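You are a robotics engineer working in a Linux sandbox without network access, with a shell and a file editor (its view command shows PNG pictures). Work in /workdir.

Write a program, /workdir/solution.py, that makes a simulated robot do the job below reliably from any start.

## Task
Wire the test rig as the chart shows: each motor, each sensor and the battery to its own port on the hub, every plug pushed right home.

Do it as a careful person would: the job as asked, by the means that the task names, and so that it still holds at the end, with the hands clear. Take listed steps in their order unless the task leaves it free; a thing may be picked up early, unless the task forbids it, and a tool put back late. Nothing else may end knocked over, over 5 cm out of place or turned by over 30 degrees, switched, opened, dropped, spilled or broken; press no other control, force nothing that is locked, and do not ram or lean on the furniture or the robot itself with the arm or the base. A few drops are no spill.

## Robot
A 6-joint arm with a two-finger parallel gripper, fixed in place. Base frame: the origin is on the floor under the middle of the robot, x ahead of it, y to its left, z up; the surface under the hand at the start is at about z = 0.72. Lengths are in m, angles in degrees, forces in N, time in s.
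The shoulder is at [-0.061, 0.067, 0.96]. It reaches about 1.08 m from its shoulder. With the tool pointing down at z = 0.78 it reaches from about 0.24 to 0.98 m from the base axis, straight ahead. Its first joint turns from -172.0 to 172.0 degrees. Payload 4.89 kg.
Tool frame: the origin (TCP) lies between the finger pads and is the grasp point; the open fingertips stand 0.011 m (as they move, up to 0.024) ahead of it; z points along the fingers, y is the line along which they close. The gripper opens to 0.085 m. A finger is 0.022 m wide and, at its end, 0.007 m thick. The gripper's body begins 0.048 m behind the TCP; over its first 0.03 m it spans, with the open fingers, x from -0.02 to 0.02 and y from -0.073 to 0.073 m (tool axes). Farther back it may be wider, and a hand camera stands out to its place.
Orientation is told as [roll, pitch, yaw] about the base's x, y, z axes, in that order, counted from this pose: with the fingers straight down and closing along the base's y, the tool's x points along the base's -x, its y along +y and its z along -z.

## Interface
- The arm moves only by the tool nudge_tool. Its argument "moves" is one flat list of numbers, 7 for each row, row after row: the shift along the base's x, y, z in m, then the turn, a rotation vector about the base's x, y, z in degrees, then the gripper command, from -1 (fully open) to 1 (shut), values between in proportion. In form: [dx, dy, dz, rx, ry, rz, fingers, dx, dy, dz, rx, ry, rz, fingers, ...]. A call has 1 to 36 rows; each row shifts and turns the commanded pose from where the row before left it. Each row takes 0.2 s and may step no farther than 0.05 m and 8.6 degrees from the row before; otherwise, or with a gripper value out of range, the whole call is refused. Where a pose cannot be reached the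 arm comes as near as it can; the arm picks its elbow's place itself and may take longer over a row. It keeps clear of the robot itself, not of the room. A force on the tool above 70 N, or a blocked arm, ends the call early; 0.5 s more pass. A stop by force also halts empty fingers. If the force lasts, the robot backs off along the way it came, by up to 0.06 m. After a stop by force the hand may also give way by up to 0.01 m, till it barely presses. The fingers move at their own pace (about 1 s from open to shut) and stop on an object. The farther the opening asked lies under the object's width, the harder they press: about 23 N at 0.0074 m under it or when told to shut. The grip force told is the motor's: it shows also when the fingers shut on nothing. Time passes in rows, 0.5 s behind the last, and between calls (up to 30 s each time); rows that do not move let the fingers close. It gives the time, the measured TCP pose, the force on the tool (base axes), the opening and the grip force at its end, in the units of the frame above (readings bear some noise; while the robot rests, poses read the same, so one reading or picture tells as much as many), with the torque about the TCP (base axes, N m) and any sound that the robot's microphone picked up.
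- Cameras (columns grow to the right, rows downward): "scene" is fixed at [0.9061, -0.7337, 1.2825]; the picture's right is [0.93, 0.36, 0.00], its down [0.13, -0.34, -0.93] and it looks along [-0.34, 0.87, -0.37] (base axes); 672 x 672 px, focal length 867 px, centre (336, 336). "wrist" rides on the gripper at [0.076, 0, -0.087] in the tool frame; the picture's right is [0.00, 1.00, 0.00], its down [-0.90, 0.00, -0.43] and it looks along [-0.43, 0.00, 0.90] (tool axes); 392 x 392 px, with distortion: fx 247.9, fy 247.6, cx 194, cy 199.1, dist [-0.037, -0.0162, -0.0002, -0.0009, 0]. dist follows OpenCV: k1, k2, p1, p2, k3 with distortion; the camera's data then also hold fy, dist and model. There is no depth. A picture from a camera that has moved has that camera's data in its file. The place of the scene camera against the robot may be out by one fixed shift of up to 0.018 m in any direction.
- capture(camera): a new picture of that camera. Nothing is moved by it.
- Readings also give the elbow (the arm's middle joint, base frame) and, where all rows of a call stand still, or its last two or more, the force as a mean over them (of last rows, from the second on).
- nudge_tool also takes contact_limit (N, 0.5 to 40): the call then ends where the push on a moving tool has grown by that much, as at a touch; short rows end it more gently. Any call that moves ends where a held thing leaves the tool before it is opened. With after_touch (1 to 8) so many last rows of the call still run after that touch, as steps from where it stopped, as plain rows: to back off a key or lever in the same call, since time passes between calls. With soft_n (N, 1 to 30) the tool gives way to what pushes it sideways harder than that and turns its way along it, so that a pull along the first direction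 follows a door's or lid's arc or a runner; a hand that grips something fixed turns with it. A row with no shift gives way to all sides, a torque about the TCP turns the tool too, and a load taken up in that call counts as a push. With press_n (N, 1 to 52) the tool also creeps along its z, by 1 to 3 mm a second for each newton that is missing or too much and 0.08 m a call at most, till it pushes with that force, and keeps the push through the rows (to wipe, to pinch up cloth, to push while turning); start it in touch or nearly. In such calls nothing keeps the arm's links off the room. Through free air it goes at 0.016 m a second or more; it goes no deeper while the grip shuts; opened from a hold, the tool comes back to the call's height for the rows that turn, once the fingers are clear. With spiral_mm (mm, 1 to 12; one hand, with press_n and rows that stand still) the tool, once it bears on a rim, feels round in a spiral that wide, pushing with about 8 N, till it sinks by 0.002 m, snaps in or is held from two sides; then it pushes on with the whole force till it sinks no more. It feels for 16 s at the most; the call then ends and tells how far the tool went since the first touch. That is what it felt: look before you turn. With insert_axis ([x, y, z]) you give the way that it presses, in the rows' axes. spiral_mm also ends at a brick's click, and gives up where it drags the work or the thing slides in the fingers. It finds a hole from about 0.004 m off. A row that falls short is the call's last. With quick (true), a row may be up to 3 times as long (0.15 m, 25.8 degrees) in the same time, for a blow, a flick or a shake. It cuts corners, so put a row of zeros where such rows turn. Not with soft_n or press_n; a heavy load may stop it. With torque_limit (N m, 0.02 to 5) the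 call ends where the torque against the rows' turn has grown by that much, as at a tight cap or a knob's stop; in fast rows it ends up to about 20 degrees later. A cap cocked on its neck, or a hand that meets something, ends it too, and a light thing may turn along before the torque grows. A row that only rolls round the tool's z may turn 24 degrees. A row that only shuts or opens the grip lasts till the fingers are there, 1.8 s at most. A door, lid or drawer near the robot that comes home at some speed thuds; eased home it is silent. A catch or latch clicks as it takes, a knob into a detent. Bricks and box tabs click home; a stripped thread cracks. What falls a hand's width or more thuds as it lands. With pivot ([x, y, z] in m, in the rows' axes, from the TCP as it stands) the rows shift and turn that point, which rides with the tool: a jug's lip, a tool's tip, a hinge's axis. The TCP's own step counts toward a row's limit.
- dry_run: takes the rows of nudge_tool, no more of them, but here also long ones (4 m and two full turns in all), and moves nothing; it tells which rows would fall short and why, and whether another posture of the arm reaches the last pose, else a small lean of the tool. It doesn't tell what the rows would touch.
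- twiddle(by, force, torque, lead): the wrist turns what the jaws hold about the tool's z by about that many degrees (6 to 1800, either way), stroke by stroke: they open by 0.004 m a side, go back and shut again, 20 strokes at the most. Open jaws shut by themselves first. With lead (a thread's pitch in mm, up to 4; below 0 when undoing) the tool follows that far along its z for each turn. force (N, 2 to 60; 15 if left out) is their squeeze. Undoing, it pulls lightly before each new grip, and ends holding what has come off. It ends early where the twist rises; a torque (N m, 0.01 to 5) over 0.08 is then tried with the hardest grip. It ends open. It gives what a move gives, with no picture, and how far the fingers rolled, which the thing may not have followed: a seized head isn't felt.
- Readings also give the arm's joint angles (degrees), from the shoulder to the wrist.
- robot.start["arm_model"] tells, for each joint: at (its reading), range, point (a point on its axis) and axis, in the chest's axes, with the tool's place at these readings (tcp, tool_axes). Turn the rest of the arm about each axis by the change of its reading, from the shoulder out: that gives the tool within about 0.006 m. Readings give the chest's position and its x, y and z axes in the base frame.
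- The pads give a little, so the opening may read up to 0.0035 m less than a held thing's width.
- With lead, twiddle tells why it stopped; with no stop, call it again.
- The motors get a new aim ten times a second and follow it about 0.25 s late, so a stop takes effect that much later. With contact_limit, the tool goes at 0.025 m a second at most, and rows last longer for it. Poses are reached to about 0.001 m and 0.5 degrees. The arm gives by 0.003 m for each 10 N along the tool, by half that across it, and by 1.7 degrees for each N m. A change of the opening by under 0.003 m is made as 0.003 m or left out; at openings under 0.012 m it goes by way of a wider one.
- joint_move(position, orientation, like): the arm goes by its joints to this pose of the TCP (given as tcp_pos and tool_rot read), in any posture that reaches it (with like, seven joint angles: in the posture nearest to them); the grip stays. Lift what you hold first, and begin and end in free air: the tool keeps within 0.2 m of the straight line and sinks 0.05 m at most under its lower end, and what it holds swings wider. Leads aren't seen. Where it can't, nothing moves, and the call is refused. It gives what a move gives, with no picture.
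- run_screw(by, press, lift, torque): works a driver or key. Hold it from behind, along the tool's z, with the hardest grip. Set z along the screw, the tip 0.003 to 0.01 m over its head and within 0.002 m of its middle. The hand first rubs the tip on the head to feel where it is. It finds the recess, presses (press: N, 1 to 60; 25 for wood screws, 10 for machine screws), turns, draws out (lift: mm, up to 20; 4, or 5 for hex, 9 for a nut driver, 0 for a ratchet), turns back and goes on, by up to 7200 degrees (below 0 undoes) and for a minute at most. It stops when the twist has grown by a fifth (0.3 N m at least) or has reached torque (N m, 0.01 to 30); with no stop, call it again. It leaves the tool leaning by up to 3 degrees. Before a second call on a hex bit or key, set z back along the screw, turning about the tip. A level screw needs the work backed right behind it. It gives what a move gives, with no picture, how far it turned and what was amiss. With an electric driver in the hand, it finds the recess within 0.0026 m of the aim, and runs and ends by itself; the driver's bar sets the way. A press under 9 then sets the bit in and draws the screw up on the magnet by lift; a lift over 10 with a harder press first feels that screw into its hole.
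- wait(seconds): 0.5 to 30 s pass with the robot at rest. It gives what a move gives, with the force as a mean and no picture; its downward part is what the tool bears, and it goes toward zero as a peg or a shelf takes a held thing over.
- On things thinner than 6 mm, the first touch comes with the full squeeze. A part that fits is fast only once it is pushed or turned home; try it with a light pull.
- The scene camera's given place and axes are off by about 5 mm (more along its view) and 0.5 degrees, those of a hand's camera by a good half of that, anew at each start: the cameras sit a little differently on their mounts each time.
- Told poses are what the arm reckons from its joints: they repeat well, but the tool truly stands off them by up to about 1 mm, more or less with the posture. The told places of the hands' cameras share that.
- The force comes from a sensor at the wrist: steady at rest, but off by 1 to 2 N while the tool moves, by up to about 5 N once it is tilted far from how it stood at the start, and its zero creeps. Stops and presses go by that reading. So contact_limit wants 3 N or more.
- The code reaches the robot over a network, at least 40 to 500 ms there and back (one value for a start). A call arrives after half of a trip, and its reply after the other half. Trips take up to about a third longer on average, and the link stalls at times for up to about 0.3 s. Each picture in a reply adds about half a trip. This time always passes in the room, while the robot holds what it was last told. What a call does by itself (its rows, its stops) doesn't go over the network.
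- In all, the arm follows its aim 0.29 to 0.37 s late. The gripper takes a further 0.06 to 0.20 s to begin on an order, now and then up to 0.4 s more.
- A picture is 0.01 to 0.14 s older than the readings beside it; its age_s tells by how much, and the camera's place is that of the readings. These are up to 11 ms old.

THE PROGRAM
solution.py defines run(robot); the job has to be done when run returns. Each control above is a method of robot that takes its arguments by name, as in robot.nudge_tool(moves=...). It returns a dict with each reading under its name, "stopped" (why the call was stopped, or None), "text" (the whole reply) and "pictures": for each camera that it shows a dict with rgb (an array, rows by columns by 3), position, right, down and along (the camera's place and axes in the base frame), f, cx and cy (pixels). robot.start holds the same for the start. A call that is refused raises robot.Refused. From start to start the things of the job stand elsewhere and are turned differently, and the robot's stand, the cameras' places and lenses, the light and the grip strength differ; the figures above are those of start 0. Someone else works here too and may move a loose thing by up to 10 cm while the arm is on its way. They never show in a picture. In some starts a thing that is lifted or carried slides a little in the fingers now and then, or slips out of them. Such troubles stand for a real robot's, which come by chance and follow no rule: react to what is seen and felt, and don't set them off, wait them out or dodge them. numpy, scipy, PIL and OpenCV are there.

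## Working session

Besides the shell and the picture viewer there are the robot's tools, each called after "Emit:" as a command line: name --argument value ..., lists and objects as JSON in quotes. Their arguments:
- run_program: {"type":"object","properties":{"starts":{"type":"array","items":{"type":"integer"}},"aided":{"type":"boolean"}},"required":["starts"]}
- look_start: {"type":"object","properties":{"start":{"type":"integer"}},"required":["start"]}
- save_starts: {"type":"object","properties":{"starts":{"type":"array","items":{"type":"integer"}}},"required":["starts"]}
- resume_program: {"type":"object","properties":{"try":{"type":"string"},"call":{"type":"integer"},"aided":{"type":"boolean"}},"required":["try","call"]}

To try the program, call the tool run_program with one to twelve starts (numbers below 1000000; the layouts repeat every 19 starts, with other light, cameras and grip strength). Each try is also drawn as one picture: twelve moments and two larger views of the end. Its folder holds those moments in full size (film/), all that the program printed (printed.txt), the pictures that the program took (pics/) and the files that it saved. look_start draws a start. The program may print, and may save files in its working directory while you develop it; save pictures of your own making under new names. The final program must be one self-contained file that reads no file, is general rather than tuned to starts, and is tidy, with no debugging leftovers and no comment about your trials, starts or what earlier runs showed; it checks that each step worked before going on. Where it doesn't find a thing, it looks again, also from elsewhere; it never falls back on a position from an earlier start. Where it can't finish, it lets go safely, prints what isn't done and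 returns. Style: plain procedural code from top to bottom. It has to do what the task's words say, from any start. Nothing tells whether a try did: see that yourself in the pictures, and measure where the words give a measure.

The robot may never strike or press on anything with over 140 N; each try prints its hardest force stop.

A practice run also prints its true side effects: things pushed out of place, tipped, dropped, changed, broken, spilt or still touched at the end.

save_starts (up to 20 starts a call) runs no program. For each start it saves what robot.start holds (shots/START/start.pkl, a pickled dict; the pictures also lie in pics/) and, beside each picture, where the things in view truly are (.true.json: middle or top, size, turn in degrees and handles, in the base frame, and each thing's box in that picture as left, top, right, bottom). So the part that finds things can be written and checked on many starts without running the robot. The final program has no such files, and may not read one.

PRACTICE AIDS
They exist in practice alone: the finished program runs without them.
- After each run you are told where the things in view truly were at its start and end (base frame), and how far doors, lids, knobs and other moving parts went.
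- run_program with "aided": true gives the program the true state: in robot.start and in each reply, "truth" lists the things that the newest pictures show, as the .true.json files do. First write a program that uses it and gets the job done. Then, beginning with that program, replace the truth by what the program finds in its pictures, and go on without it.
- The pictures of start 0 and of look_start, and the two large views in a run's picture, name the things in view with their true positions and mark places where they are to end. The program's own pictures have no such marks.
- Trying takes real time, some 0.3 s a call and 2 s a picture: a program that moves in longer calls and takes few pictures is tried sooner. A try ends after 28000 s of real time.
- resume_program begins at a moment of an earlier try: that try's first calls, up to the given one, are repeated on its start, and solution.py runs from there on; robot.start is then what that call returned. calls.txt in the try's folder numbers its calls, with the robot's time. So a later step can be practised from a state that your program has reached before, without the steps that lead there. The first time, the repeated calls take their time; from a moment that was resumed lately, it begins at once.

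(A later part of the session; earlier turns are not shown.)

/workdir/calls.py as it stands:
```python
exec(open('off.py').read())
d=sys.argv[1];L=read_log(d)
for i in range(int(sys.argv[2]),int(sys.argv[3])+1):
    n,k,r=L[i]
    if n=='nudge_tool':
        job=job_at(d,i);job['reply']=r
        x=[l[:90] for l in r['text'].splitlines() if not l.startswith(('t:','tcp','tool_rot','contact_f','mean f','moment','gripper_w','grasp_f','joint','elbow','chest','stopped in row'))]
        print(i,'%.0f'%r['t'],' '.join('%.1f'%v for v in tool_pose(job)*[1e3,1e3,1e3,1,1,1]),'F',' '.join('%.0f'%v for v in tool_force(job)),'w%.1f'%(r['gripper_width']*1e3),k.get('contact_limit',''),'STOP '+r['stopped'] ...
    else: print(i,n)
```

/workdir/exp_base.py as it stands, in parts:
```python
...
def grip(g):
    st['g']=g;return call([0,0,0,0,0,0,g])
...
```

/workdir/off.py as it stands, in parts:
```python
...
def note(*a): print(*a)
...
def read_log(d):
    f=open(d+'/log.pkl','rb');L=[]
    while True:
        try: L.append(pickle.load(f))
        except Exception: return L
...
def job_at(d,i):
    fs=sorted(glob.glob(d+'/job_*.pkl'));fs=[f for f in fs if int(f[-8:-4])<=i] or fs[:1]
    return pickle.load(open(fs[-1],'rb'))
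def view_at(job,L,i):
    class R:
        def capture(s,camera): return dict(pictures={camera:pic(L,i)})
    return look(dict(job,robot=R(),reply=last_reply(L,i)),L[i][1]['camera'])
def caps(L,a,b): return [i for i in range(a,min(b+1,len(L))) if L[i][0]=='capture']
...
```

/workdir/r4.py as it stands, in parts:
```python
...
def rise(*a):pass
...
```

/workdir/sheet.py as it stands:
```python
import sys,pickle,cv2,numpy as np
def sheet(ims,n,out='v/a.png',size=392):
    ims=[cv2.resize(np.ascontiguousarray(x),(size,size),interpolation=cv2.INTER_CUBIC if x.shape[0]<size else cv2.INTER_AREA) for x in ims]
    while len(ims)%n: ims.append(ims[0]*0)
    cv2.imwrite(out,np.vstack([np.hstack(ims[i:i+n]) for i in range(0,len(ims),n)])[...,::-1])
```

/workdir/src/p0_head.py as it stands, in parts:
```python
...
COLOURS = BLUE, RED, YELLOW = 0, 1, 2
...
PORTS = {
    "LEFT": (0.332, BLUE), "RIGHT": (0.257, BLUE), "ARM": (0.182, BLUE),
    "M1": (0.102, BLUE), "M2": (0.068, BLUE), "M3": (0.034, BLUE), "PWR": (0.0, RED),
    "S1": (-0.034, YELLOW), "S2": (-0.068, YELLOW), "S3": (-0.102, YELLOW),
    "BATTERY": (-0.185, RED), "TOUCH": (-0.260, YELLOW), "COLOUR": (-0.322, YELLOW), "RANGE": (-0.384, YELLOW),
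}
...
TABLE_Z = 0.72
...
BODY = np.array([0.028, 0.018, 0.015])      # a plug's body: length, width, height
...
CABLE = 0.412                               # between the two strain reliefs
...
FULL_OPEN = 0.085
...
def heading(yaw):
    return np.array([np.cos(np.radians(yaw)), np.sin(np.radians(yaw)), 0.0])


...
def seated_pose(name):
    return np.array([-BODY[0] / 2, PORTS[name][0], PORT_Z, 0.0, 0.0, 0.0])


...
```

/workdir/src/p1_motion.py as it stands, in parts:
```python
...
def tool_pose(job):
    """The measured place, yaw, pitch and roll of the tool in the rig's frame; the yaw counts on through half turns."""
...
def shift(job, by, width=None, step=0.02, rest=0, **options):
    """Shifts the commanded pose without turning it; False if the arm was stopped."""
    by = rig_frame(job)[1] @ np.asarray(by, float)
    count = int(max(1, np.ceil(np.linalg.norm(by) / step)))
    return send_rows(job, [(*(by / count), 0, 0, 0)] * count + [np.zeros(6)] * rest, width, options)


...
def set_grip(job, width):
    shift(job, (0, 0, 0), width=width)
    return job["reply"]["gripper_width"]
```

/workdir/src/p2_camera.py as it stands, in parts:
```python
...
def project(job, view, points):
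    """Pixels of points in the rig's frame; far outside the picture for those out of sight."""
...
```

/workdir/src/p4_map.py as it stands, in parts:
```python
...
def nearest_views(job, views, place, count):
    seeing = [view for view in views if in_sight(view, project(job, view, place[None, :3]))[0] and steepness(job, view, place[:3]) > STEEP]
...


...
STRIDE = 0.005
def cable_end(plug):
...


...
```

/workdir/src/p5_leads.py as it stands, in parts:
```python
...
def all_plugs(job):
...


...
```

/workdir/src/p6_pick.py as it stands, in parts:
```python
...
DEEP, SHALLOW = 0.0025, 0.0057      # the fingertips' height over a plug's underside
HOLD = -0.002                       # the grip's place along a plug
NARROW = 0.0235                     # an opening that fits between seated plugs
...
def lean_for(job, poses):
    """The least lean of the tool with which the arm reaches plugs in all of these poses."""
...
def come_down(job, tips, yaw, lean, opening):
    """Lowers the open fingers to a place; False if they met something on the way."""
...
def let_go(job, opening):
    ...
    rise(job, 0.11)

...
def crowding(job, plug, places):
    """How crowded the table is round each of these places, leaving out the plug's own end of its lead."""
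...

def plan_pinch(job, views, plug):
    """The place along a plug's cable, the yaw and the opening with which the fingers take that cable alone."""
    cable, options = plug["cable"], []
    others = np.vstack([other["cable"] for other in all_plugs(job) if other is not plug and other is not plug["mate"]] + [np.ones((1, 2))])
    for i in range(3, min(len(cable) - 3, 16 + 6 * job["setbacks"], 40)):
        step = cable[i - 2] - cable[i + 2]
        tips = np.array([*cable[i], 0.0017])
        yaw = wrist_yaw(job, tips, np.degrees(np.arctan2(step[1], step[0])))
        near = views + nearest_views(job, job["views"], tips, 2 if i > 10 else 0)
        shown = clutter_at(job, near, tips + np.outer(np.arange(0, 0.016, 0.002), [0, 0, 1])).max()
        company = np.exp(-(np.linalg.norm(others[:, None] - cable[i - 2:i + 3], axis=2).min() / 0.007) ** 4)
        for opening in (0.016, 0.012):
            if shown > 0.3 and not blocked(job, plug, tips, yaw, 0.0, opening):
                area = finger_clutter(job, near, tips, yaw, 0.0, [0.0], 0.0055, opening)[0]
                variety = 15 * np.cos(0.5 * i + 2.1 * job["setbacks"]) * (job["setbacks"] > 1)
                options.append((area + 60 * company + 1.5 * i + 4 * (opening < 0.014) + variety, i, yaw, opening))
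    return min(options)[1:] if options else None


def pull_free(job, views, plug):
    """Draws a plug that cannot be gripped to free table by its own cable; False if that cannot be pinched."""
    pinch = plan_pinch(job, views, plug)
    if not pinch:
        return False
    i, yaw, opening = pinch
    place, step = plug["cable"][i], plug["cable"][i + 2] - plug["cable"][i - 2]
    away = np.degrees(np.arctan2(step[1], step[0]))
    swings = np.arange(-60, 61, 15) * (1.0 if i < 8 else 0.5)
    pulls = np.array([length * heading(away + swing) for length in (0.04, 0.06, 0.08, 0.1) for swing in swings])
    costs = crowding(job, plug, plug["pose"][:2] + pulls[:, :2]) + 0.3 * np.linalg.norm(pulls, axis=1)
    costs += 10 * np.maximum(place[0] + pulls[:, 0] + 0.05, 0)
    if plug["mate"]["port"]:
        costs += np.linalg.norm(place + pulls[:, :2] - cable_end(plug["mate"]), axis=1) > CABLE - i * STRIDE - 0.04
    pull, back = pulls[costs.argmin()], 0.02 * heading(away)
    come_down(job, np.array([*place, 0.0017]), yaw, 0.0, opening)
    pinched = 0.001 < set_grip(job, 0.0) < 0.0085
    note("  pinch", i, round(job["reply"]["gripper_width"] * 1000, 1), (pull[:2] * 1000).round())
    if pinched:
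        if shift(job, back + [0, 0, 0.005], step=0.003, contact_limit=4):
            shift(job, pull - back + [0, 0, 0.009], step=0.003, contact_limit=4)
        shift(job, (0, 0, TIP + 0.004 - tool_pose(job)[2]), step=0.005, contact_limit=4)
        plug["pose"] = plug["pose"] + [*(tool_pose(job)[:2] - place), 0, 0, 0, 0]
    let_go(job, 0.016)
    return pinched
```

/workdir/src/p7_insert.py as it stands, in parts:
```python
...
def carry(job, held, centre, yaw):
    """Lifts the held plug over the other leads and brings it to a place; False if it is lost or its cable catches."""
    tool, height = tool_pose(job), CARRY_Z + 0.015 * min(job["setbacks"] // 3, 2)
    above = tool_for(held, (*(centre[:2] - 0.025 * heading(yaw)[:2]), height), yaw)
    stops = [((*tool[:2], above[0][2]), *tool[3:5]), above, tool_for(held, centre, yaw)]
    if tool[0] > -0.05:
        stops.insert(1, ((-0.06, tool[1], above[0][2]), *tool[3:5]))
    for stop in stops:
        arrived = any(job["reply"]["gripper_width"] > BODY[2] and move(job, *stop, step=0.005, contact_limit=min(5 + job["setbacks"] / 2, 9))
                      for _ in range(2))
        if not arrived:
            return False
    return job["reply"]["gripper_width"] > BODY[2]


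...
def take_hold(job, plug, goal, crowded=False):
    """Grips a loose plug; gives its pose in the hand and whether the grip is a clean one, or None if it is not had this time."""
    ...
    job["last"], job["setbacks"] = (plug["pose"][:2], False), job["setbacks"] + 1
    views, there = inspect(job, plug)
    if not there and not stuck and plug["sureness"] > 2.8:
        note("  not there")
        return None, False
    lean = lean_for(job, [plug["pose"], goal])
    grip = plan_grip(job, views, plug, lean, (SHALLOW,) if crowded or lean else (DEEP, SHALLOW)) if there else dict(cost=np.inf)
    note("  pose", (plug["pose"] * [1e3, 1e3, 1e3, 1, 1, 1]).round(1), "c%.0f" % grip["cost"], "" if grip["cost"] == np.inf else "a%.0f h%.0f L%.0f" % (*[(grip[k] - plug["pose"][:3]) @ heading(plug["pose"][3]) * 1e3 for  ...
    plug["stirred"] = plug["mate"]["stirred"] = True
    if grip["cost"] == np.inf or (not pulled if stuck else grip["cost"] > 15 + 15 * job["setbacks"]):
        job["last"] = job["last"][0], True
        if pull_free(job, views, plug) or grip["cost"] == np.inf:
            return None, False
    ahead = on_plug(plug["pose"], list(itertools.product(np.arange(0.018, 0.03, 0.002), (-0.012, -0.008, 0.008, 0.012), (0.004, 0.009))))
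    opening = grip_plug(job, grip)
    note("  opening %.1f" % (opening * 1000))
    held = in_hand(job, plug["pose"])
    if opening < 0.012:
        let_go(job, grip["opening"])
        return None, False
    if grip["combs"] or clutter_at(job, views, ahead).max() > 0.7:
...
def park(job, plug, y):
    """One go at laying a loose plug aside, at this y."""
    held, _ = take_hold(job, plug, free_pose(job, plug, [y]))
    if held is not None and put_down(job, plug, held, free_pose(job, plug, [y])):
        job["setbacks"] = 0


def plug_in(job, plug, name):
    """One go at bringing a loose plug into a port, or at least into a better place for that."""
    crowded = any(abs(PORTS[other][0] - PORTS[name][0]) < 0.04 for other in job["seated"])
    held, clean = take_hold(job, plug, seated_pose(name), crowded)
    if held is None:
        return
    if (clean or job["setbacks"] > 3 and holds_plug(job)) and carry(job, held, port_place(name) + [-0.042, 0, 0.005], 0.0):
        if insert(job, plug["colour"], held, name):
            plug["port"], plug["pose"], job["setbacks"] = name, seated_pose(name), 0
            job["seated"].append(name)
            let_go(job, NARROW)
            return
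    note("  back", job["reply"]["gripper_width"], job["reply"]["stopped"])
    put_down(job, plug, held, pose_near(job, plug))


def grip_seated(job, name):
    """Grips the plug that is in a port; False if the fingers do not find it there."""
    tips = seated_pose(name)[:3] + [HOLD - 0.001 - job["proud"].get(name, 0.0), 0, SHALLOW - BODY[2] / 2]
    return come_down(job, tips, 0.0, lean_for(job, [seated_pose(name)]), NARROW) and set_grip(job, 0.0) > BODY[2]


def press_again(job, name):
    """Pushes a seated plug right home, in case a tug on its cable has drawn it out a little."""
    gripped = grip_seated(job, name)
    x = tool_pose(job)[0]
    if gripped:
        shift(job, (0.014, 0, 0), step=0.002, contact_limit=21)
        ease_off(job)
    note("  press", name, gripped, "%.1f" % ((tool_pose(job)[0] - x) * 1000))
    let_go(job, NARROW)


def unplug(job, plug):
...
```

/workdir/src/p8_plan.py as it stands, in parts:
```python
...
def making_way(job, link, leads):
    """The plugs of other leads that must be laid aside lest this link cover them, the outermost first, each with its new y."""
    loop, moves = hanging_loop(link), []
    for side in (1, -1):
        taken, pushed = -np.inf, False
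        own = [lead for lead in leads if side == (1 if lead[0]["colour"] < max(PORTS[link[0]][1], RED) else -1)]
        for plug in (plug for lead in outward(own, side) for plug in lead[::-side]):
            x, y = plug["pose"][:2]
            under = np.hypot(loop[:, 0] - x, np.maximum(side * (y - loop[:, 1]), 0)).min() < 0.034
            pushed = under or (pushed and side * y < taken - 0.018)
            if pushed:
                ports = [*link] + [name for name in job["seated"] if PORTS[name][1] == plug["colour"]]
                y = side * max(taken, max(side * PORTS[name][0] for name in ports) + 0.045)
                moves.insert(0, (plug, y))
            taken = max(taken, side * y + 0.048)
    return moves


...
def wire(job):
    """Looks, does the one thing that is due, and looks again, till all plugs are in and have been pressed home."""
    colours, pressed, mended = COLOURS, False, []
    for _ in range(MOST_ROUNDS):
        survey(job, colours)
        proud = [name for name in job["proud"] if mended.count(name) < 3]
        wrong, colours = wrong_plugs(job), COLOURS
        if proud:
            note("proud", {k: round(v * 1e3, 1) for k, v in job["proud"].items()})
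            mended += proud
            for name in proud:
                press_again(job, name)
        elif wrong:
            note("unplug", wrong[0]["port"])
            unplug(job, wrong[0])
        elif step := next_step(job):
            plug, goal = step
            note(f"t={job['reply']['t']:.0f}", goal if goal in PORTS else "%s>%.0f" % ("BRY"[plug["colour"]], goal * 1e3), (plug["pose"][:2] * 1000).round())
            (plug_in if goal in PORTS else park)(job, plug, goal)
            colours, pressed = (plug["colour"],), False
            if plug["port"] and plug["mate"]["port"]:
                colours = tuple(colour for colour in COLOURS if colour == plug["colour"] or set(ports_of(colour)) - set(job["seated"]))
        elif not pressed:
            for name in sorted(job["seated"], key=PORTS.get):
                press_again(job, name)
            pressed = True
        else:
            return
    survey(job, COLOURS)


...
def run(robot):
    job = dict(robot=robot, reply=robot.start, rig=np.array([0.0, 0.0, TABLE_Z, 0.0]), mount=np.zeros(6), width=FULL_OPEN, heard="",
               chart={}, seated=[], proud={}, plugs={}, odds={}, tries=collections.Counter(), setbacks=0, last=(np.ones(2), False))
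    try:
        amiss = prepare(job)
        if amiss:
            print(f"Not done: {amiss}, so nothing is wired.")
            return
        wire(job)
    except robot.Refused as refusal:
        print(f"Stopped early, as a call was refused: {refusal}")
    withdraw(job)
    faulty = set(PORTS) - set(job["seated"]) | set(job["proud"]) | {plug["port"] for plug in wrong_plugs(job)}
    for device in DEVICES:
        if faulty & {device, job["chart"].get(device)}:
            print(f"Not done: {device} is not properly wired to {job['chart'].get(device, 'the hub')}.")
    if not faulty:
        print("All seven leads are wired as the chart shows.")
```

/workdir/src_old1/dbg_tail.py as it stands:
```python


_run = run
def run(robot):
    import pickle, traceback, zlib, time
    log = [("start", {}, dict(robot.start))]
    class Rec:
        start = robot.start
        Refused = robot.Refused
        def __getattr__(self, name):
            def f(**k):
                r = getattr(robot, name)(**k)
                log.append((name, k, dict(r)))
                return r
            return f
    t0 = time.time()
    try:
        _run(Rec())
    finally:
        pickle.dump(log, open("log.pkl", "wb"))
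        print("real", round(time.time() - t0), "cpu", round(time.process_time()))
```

View /workdir/v/a.png

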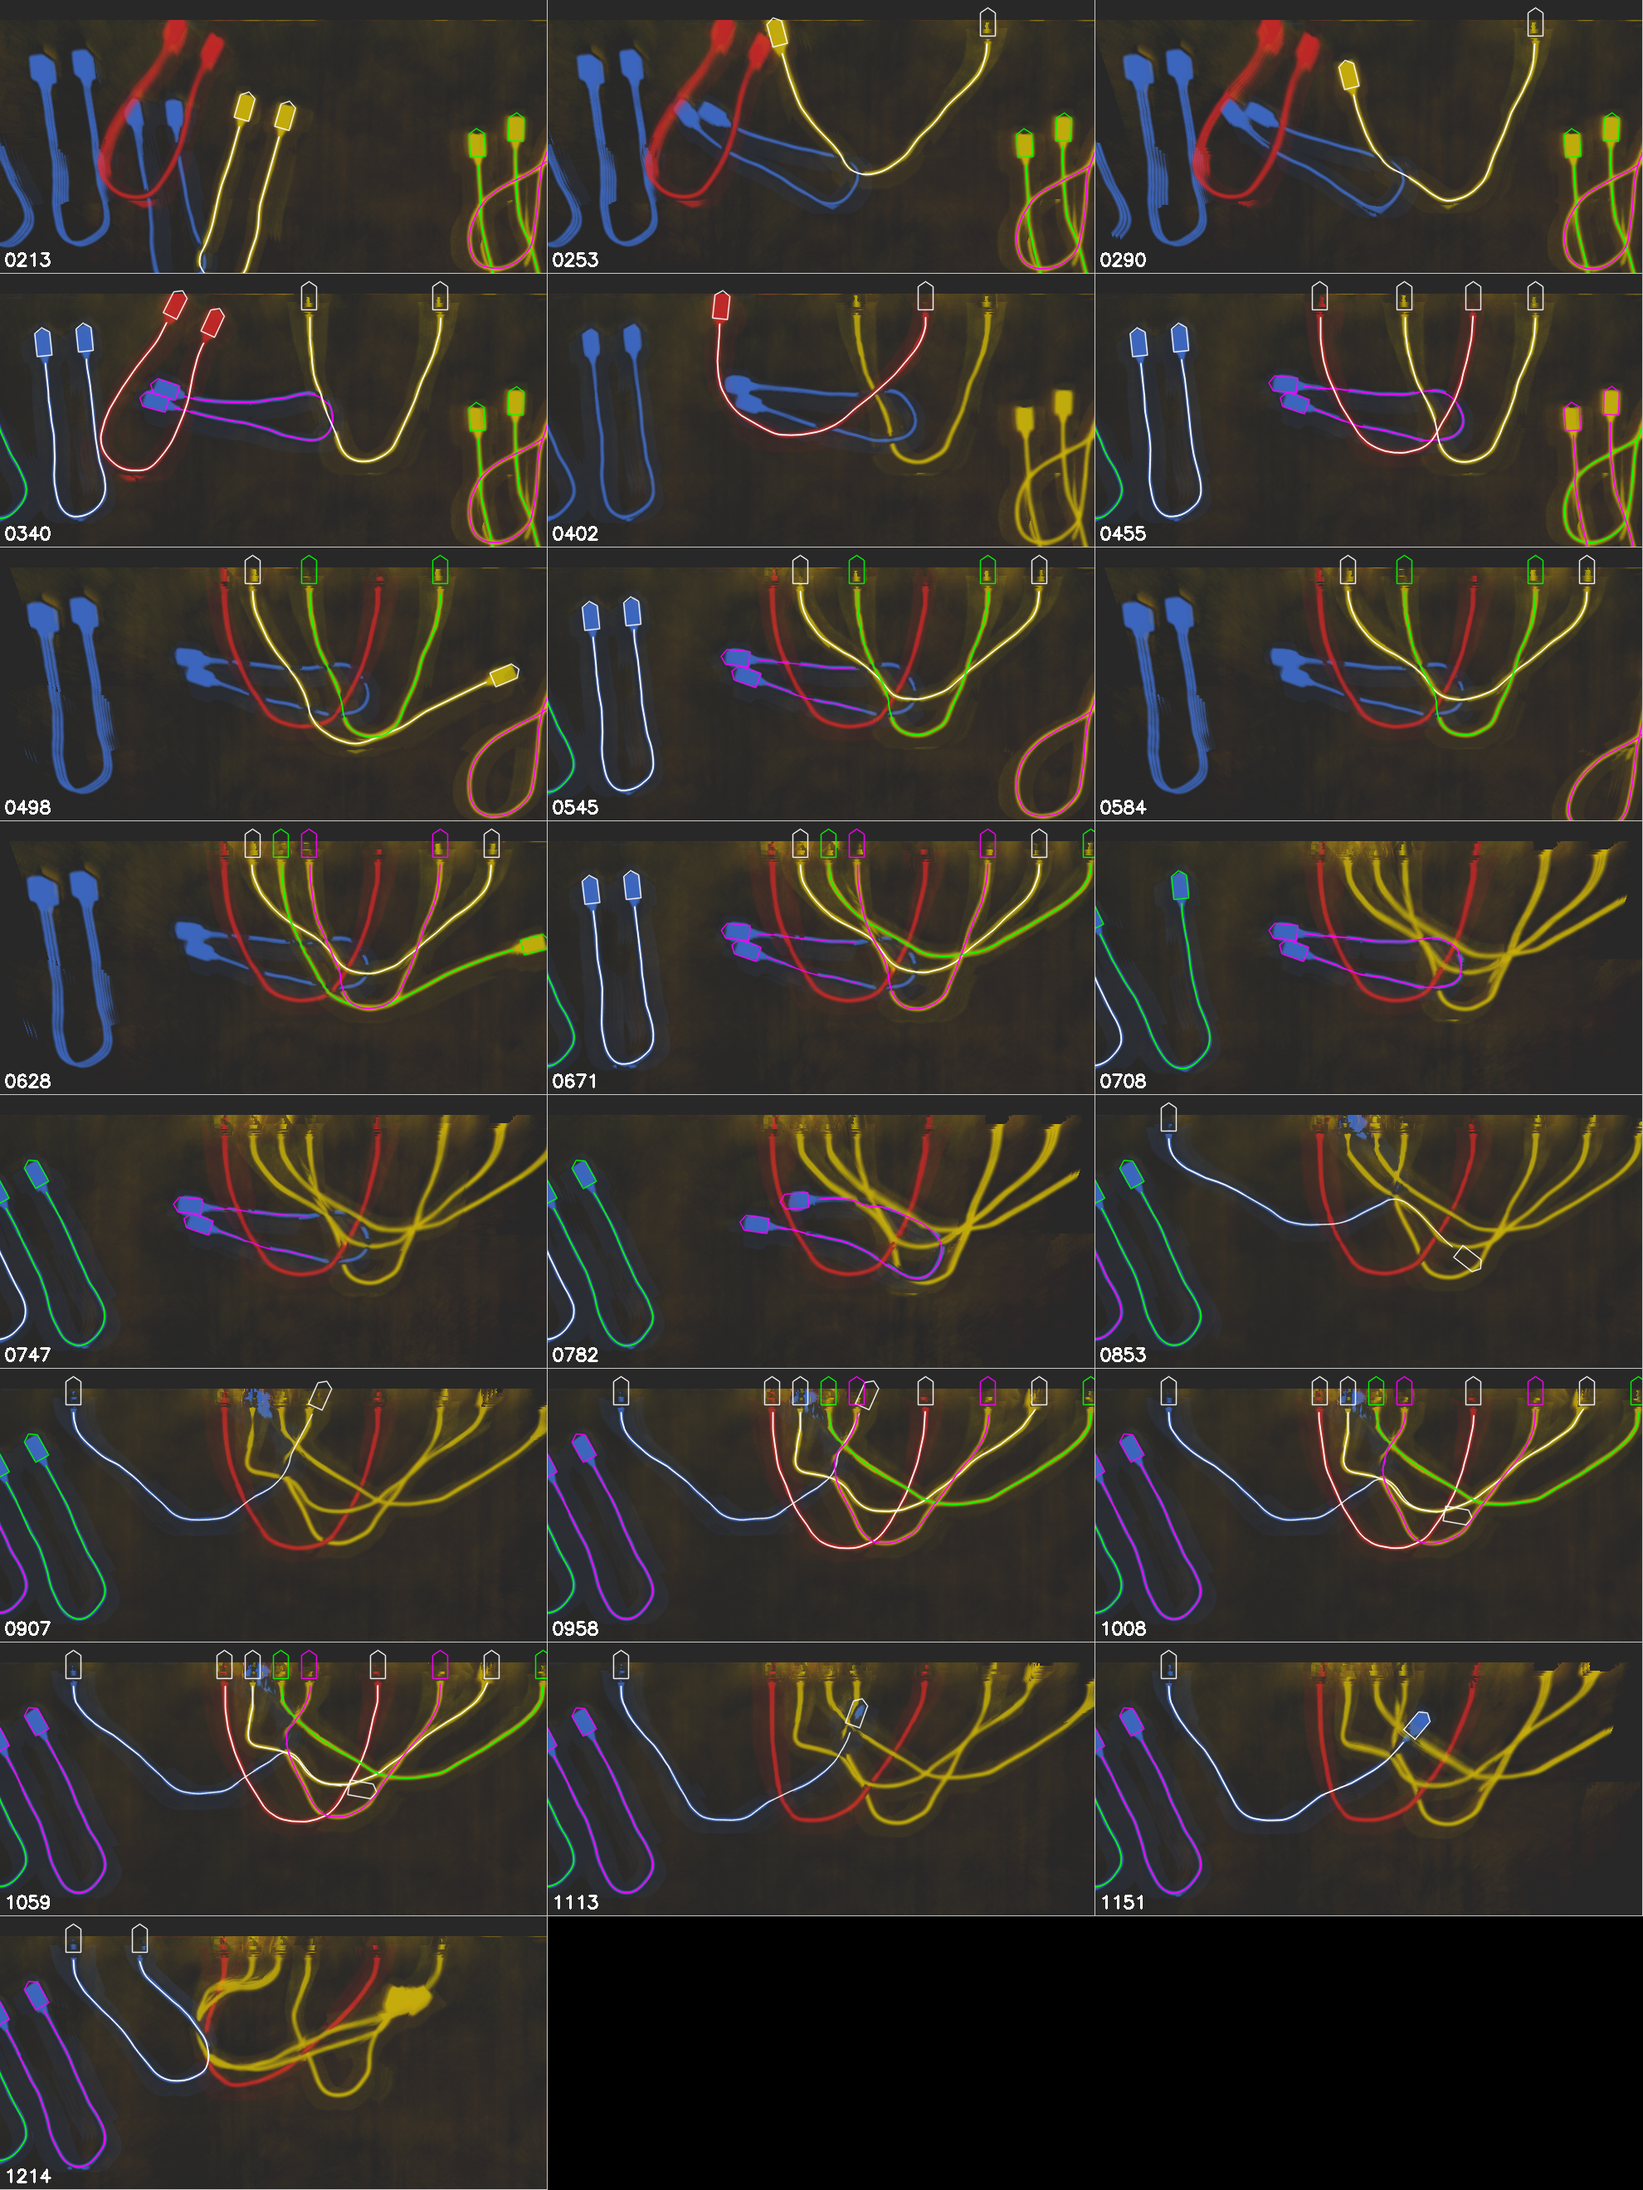

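```bash
cd /workdir; python3 calls.py runs/012_start0 870 915 | grep -v capture | head -4 | cut -c1-130;python3 calls.py runs/012_start0 908 914 | cut -c1-130; python3 calls.py runs/012_start0 1374 1381 | cut -c1-130;  python3 - <<'E'
exec(open('/workdir/off.py').read())
d='/workdir/runs/012_start0';L=read_log(d);ims=[]
for b,name in ((907,'COLOUR'),(958,'COLOUR'),(1373,'TOUCH'),(1466,'TOUCH')):
    job=job_at(d,b);I=caps(L,b-24,b);V=[view_at(job,L,i) for i in I];near=nearest_views(job,V,seated_pose(name),2)
    for v in near:
        u=project(job,v,seated_pose(name)[None,:3])[0].round().astype(int);u=np.clip(u,60,331)
        ims.append(cv2.resize(v['rgb'][u[1]-60:u[1]+60,u[0]-60:u[0]+60][::-1,::-1],(392,392),interpolation=cv2.INTER_CUBIC))
sheet(ims,4)
E
```

```text
870 1531 -112.8 -59.4 110.2 -136.0 -0.1 -0.1 F -1 -0 -1 w15.7  
871 1532 -112.6 -59.4 110.3 -136.0 -0.1 -0.1 F -0 -0 -1 w15.7  
872 1537 -80.1 -189.1 189.7 -0.1 0.1 0.2 F -0 -0 -0 w85.1  
874 1539 -80.0 -0.1 190.5 -0.2 0.1 0.1 F -0 -1 0 w85.1  
908 1597 -17.0 -321.3 189.7 0.1 0.1 0.1 F -1 0 -0 w23.5  
909 1599 -16.3 -321.8 90.3 0.1 0.1 0.1 F -0 -0 -0 w23.5  
910 1600 -17.5 -322.3 89.7 -0.4 -0.4 -0.1 F -1 -0 0 w23.5 6 
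911 1603 -17.4 -321.5 60.0 0.1 0.1 0.2 F -0 -0 0 w23.5 4 STOP 8: the force on the tool changed by
912 1604 -17.4 -321.5 60.3 0.1 0.1 0.2 F -1 -0 0 w23.5  
913 1605 -17.1 -321.7 109.9 0.1 0.1 0.1 F -1 -0 -0 w23.5  
914 1606 -16.9 -321.8 109.8 0.1 0.1 0.1 F -0 -0 -1 w23.5  
1374 2362 -16.4 -259.6 190.0 0.2 0.2 -0.2 F -1 -0 0 w24.1  
1375 2365 -16.4 -259.8 89.8 -0.2 -0.2 0.2 F -1 -0 0 w24.1  
1376 2366 -17.7 -260.3 89.4 0.2 0.0 -0.1 F -0 -0 0 w24.1 6 
1377 2367 -16.3 -260.0 90.4 0.2 0.0 -0.1 F -1 -1 -0 w24.1 6 
1378 2368 -17.2 -259.3 90.6 -0.3 0.0 -0.1 F -1 -0 -0 w24.1 6 
1379 2371 -17.6 -260.1 59.9 -0.3 0.1 -0.1 F -1 -1 0 w24.1 4 STOP 8: the force on the tool changed by
1380 2372 -17.5 -260.1 60.1 -0.3 0.0 -0.1 F -1 -0 0 w24.1  
1381 2373 -17.5 -260.5 110.0 -0.3 0.0 -0.1 F -1 -0 0 w24.1  
```

View /workdir/v/a.png

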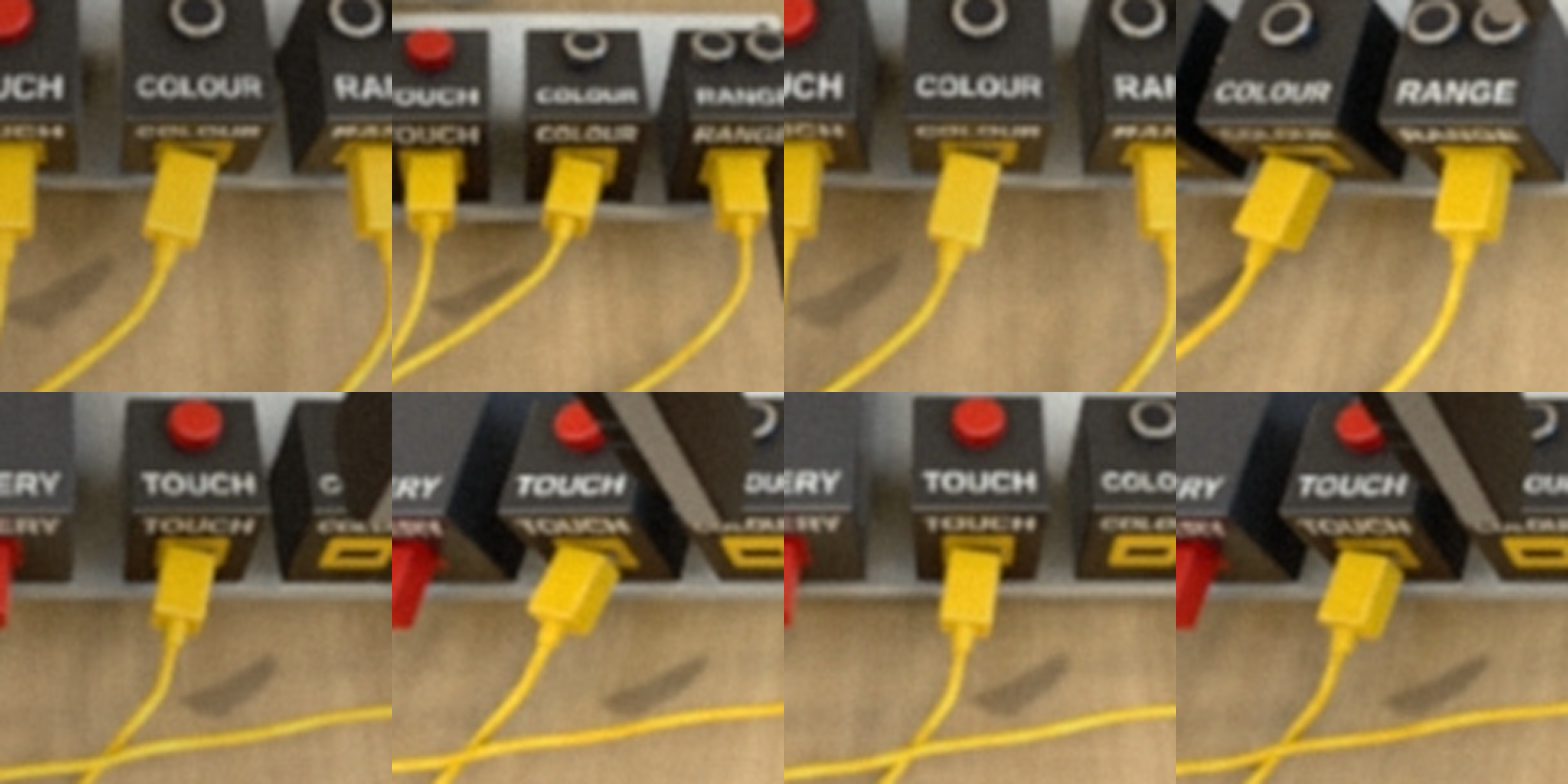

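```bash
cd /workdir; cp -r src src_old5; python3 - <<'E'
def sub(f,a,b,n=1):
    s=open(f).read();assert s.count(a)==n,(f,a,s.count(a));open(f,'w').write(s.replace(a,b))
f='/workdir/src/p6_pick.py'
sub(f,'''def plan_pinch(job, views, plug):
''','''def penned_strides(job, plug):
    """Over how many strides a plug's cable runs among finished loops that it may lie under; 0 if it can just be lifted."""
    points = np.vstack([plug["pose"][:2], plug["cable"]])
    inside, first = np.zeros(len(points), bool), len(points)
    for other in all_plugs(job):
        if other["port"] and other["mate"]["port"]:
            loop = cv2.convexHull(np.vstack([other["pose"][:2], other["cable"], other["mate"]["pose"][:2]]).astype(np.float32))
            depths = np.array([cv2.pointPolygonTest(loop, point.tolist(), True) for point in points])
            inside |= depths > -0.008
            suspect = 30 if job["caught"] else 16 if other["colour"] != plug["colour"] else 0 if plug["mate"]["port"] else 1
            first = min([first, *np.flatnonzero(depths[:suspect] > 0)])
    return next((i for i in range(first, min(len(points), 62)) if not inside[i:i + 4].any()), 0)


def plan_pinch(job, views, plug, first):
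''')
sub(f,"for i in range(3, min(len(cable) - 3, 16 + 6 * job[\"setbacks\"], 40)):","for i in range(first + 3, min(len(cable) - 3, first + 16 + 6 * min(job[\"setbacks\"], 4))):")
sub(f,'''def pull_free(job, views, plug):
    """Draws a plug that cannot be gripped to free table by its own cable; False if that cannot be pinched."""
    pinch = plan_pinch(job, views, plug)
''','''def plan_pull(job, plug, i, away, penned):
    """How to move a cable pinched at stride i so that its plug, or else the penned stretch, comes onto free table."""
    place = plug["cable"][i]
    lengths = [min(penned * STRIDE + 0.04, 0.12)] if penned else (0.04, 0.06, 0.08, 0.1)
    swings = np.arange(-60, 61, 15) * (1.0 if i < 8 or penned else 0.5)
    pulls = np.array([length * heading(away + swing) for length in lengths for swing in swings])
    costs = crowding(job, plug, (place if penned else plug["pose"][:2]) + pulls[:, :2]) + 0.3 * np.linalg.norm(pulls, axis=1)
    costs += 10 * np.maximum(place[0] + pulls[:, 0] + 0.05, 0) - 0.5 * bool(penned) * pulls @ heading(away)
    if plug["mate"]["port"]:
        costs += np.linalg.norm(place + pulls[:, :2] - cable_end(plug["mate"]), axis=1) > CABLE - i * STRIDE - 0.04
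    return pulls[costs.argmin()]


def pull_free(job, views, plug, penned=0):
    """Draws a plug that cannot be lifted to free table by its own cable; False if that cannot be pinched."""
    pinch = plan_pinch(job, views, plug, penned)
''')
s=open(f).read();a=s.index('    swings = np.arange(-60, 61, 15) * (1.0 if i < 8 else 0.5)');b=s.index('    come_down(job, np.array([*place, 0.0017])')
s=s[:a]+'    pull, back = plan_pull(job, plug, i, away, penned), 0.02 * heading(away)\n'+s[b:];open(f,'w').write(s)
sub(f,'''note("  pinch", i,''','''note("  pinch", "%d/%d" % (i, penned),''')
f='/workdir/src/p7_insert.py'
sub(f,'''        if not arrived:
            return False
''','''        if not arrived:
            job["caught"] = True
            return False
''')
sub(f,'''    plug["stirred"] = plug["mate"]["stirred"] = True
    if grip["cost"] == np.inf or''','''    plug["stirred"] = plug["mate"]["stirred"] = True
    penned = penned_strides(job, plug) if job["setbacks"] <= 6 else 0
    if penned and pull_free(job, views, plug, penned):
        return None, False
    if grip["cost"] == np.inf or''')
sub(f,'''        job["setbacks"] = 0
''','''        job.update(setbacks=0, caught=False)
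''')
sub(f,'''            plug["port"], plug["pose"], job["setbacks"] = name, seated_pose(name), 0
''','''            plug.update(port=name, pose=seated_pose(name))
            job.update(setbacks=0, caught=False)
''')
sub(f,'''def plug_in(job, plug, name):''','''def hemmed_in(job, name):
    """Whether a plug sits in the port next to this one."""
    return any(0 < abs(PORTS[other][0] - PORTS[name][0]) < 0.04 for other in job["seated"])


def plug_in(job, plug, name):''')
sub(f,'''    crowded = any(abs(PORTS[other][0] - PORTS[name][0]) < 0.04 for other in job["seated"])
    held, clean = take_hold(job, plug, seated_pose(name), crowded)
''','''    held, clean = take_hold(job, plug, seated_pose(name), hemmed_in(job, name))
''')
sub(f,'''    """Grips the plug that is in a port; False if the fingers do not find it there."""
    tips = seated_pose(name)[:3] + [HOLD - 0.001 - job["proud"].get(name, 0.0), 0, SHALLOW - BODY[2] / 2]
    return come_down(job, tips, 0.0, lean_for(job, [seated_pose(name)]), NARROW) and set_grip(job, 0.0) > BODY[2]
''','''    """Grips the plug that is in a port, even if it sits askew; False if the fingers do not find it there."""
    tips = seated_pose(name)[:3] + [HOLD - 0.001 - job["proud"].get(name, 0.0), 0, SHALLOW - BODY[2] / 2]
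    lean = lean_for(job, [seated_pose(name)])
    for aside in (0.0, 0.003, -0.003):
        if come_down(job, tips + [0, aside, 0], 0.0, lean, NARROW if hemmed_in(job, name) else 0.032):
            if aside:
                shift(job, (0, -aside, 0), step=0.001, contact_limit=6)
            return set_grip(job, 0.0) > BODY[2]
        rise(job, 0.11)
    return False
''')
sub(f,'''    """Pushes a seated plug right home, in case a tug on its cable has drawn it out a little."""
''','''    """Pushes a seated plug right home, in case a tug on its cable has drawn it out a little; False if it was not gripped."""
''')
sub(f,'''    note("  press", name, gripped, "%.1f" % ((tool_pose(job)[0] - x) * 1000))
    let_go(job, NARROW)
''','''    note("  press", name, gripped, "%.1f" % ((tool_pose(job)[0] - x) * 1000))
    let_go(job, max(job["width"], NARROW))
    return gripped
''')
sub(f,'''    else:
        let_go(job, NARROW)
''','''    else:
        let_go(job, max(job["width"], NARROW))
''')
f='/workdir/src/p8_plan.py'
sub(f,'''if PORTS[name][1] == plug["colour"]]''','''if side * (PORTS[name][1] - plug["colour"]) >= 0]''')
sub(f,'''    colours, pressed, mended = COLOURS, False, []
''','''    colours, mended = COLOURS, []
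''')
sub(f,'''            colours, pressed = (plug["colour"],), False
''','''            colours, job["pressed"] = (plug["colour"],), set()
''')
sub(f,'''        elif not pressed:
            for name in sorted(job["seated"], key=PORTS.get):
                press_again(job, name)
            pressed = True
''','''        elif unpressed := [name for name in PORTS if name in job["seated"] and name not in job["pressed"] and mended.count(name) < 6]:
            mended += unpressed
            job["pressed"] |= {name for name in unpressed if press_again(job, name)}
''')
sub(f,'''    job = dict(robot=robot, reply=robot.start, rig=np.array([0.0, 0.0, TABLE_Z, 0.0]), mount=np.zeros(6), width=FULL_OPEN, heard="",
               chart={}, seated=[], proud={}, plugs={}, odds={}, tries=collections.Counter(), setbacks=0, last=(np.ones(2), False))
''','''    job = dict(robot=robot, reply=robot.start, width=FULL_OPEN, heard="", rig=np.array([0.0, 0.0, TABLE_Z, 0.0]), mount=np.zeros(6),
               chart={}, plugs={}, odds={}, seated=[], proud={}, pressed=set(),
               tries=collections.Counter(), setbacks=0, caught=False, last=(np.ones(2), False))
''')
sub(f,'''set(PORTS) - set(job["seated"]) | set(job["proud"])''','''set(PORTS) - (set(job["seated"]) & job["pressed"]) | set(job["proud"])''')
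E
cat > t7.py <<'E'
exec(open('off.py').read())
import re
# where would the penned rule fire on the plugs that were taken?
for d in sorted(glob.glob('runs/01[12]_*')):
    o=[]
    for l in open(d+'/notes.txt'):
        m=re.match(r'\[(\d+)\] t=\d+ (\S+) \[ *(\S+) +(\S+?) *\]',l)
        if not m: continue
        job=job_at(d,int(m[1]));job['caught']=False
        p=min(all_plugs(job),key=lambda p:np.linalg.norm(p['pose'][:2]*1e3-[float(m[3]),float(m[4])]))
        k=penned_strides(job,p)
        if k: o.append('%s:%s=%d'%(m[1],m[2],k))
    if o: print(d[5:],*o)
E
python3 t7.py
```

```text
011_start8 772:M1=16 909:M1=14
012_start0 853:M1=36 1059:M1=31 1113:M1=22 1151:M1=21 1601:RANGE=10
012_start6 396:B>11=5
```

```bash
cd /workdir; ls; wc -l src/*.py; cat mk.sh; ls runs | tail -30
```

```text
__pycache__
a1.py
a2.py
a3.py
a4.py
a5.py
a6.py
a7.py
b1.py
b2.py
b3.py
b4.py
b5.py
b6.py
brief.py
c1.py
c2.py
c3.py
c4.py
c5.py
cache
cal0.pkl
calls.py
exp_base.py
fake.py
fin.py
force.py
maps.py
mk.sh
off.py
pics
pics.py
r1.py
r2.py
r3.py
r4.py
runs
sheet.py
shots
solution.py
src
src_old1
src_old2
src_old3
src_old4
src_old5
start0
t1.py
t2.py
t3.py
t4.py
t5.py
t6.py
t7.py
tr_cov.py
tr_cov2.py
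tr_eval.py
tr_make.py
tr_show.py
tr_view.py
v
   59 src/dbg_tail.py
   77 src/p0_head.py
   91 src/p1_motion.py
   99 src/p2_camera.py
  115 src/p3_rig.py
   76 src/p3z_chart.py
  285 src/p4_map.py
  147 src/p5_leads.py
  243 src/p6_pick.py
  214 src/p7_insert.py
  163 src/p8_plan.py
   14 src/x_collect.py
  102 src/x_exp2.py
 1685 total
cd /workdir; export LC_ALL=C; cat src/p*.py src/dbg_tail.py > solution.py; python3 -m py_compile solution.py
010_start0
010_start1
010_start15
010_start3
010_start4
010_start5
010_start6
010_start7
011_start10
011_start11
011_start13
011_start14
011_start15
011_start16
011_start17
011_start3
011_start4
011_start5
011_start8
011_start9
012_start0
012_start1
012_start11
012_start12
012_start18
012_start2
012_start3
012_start5
012_start6
012_start7
```

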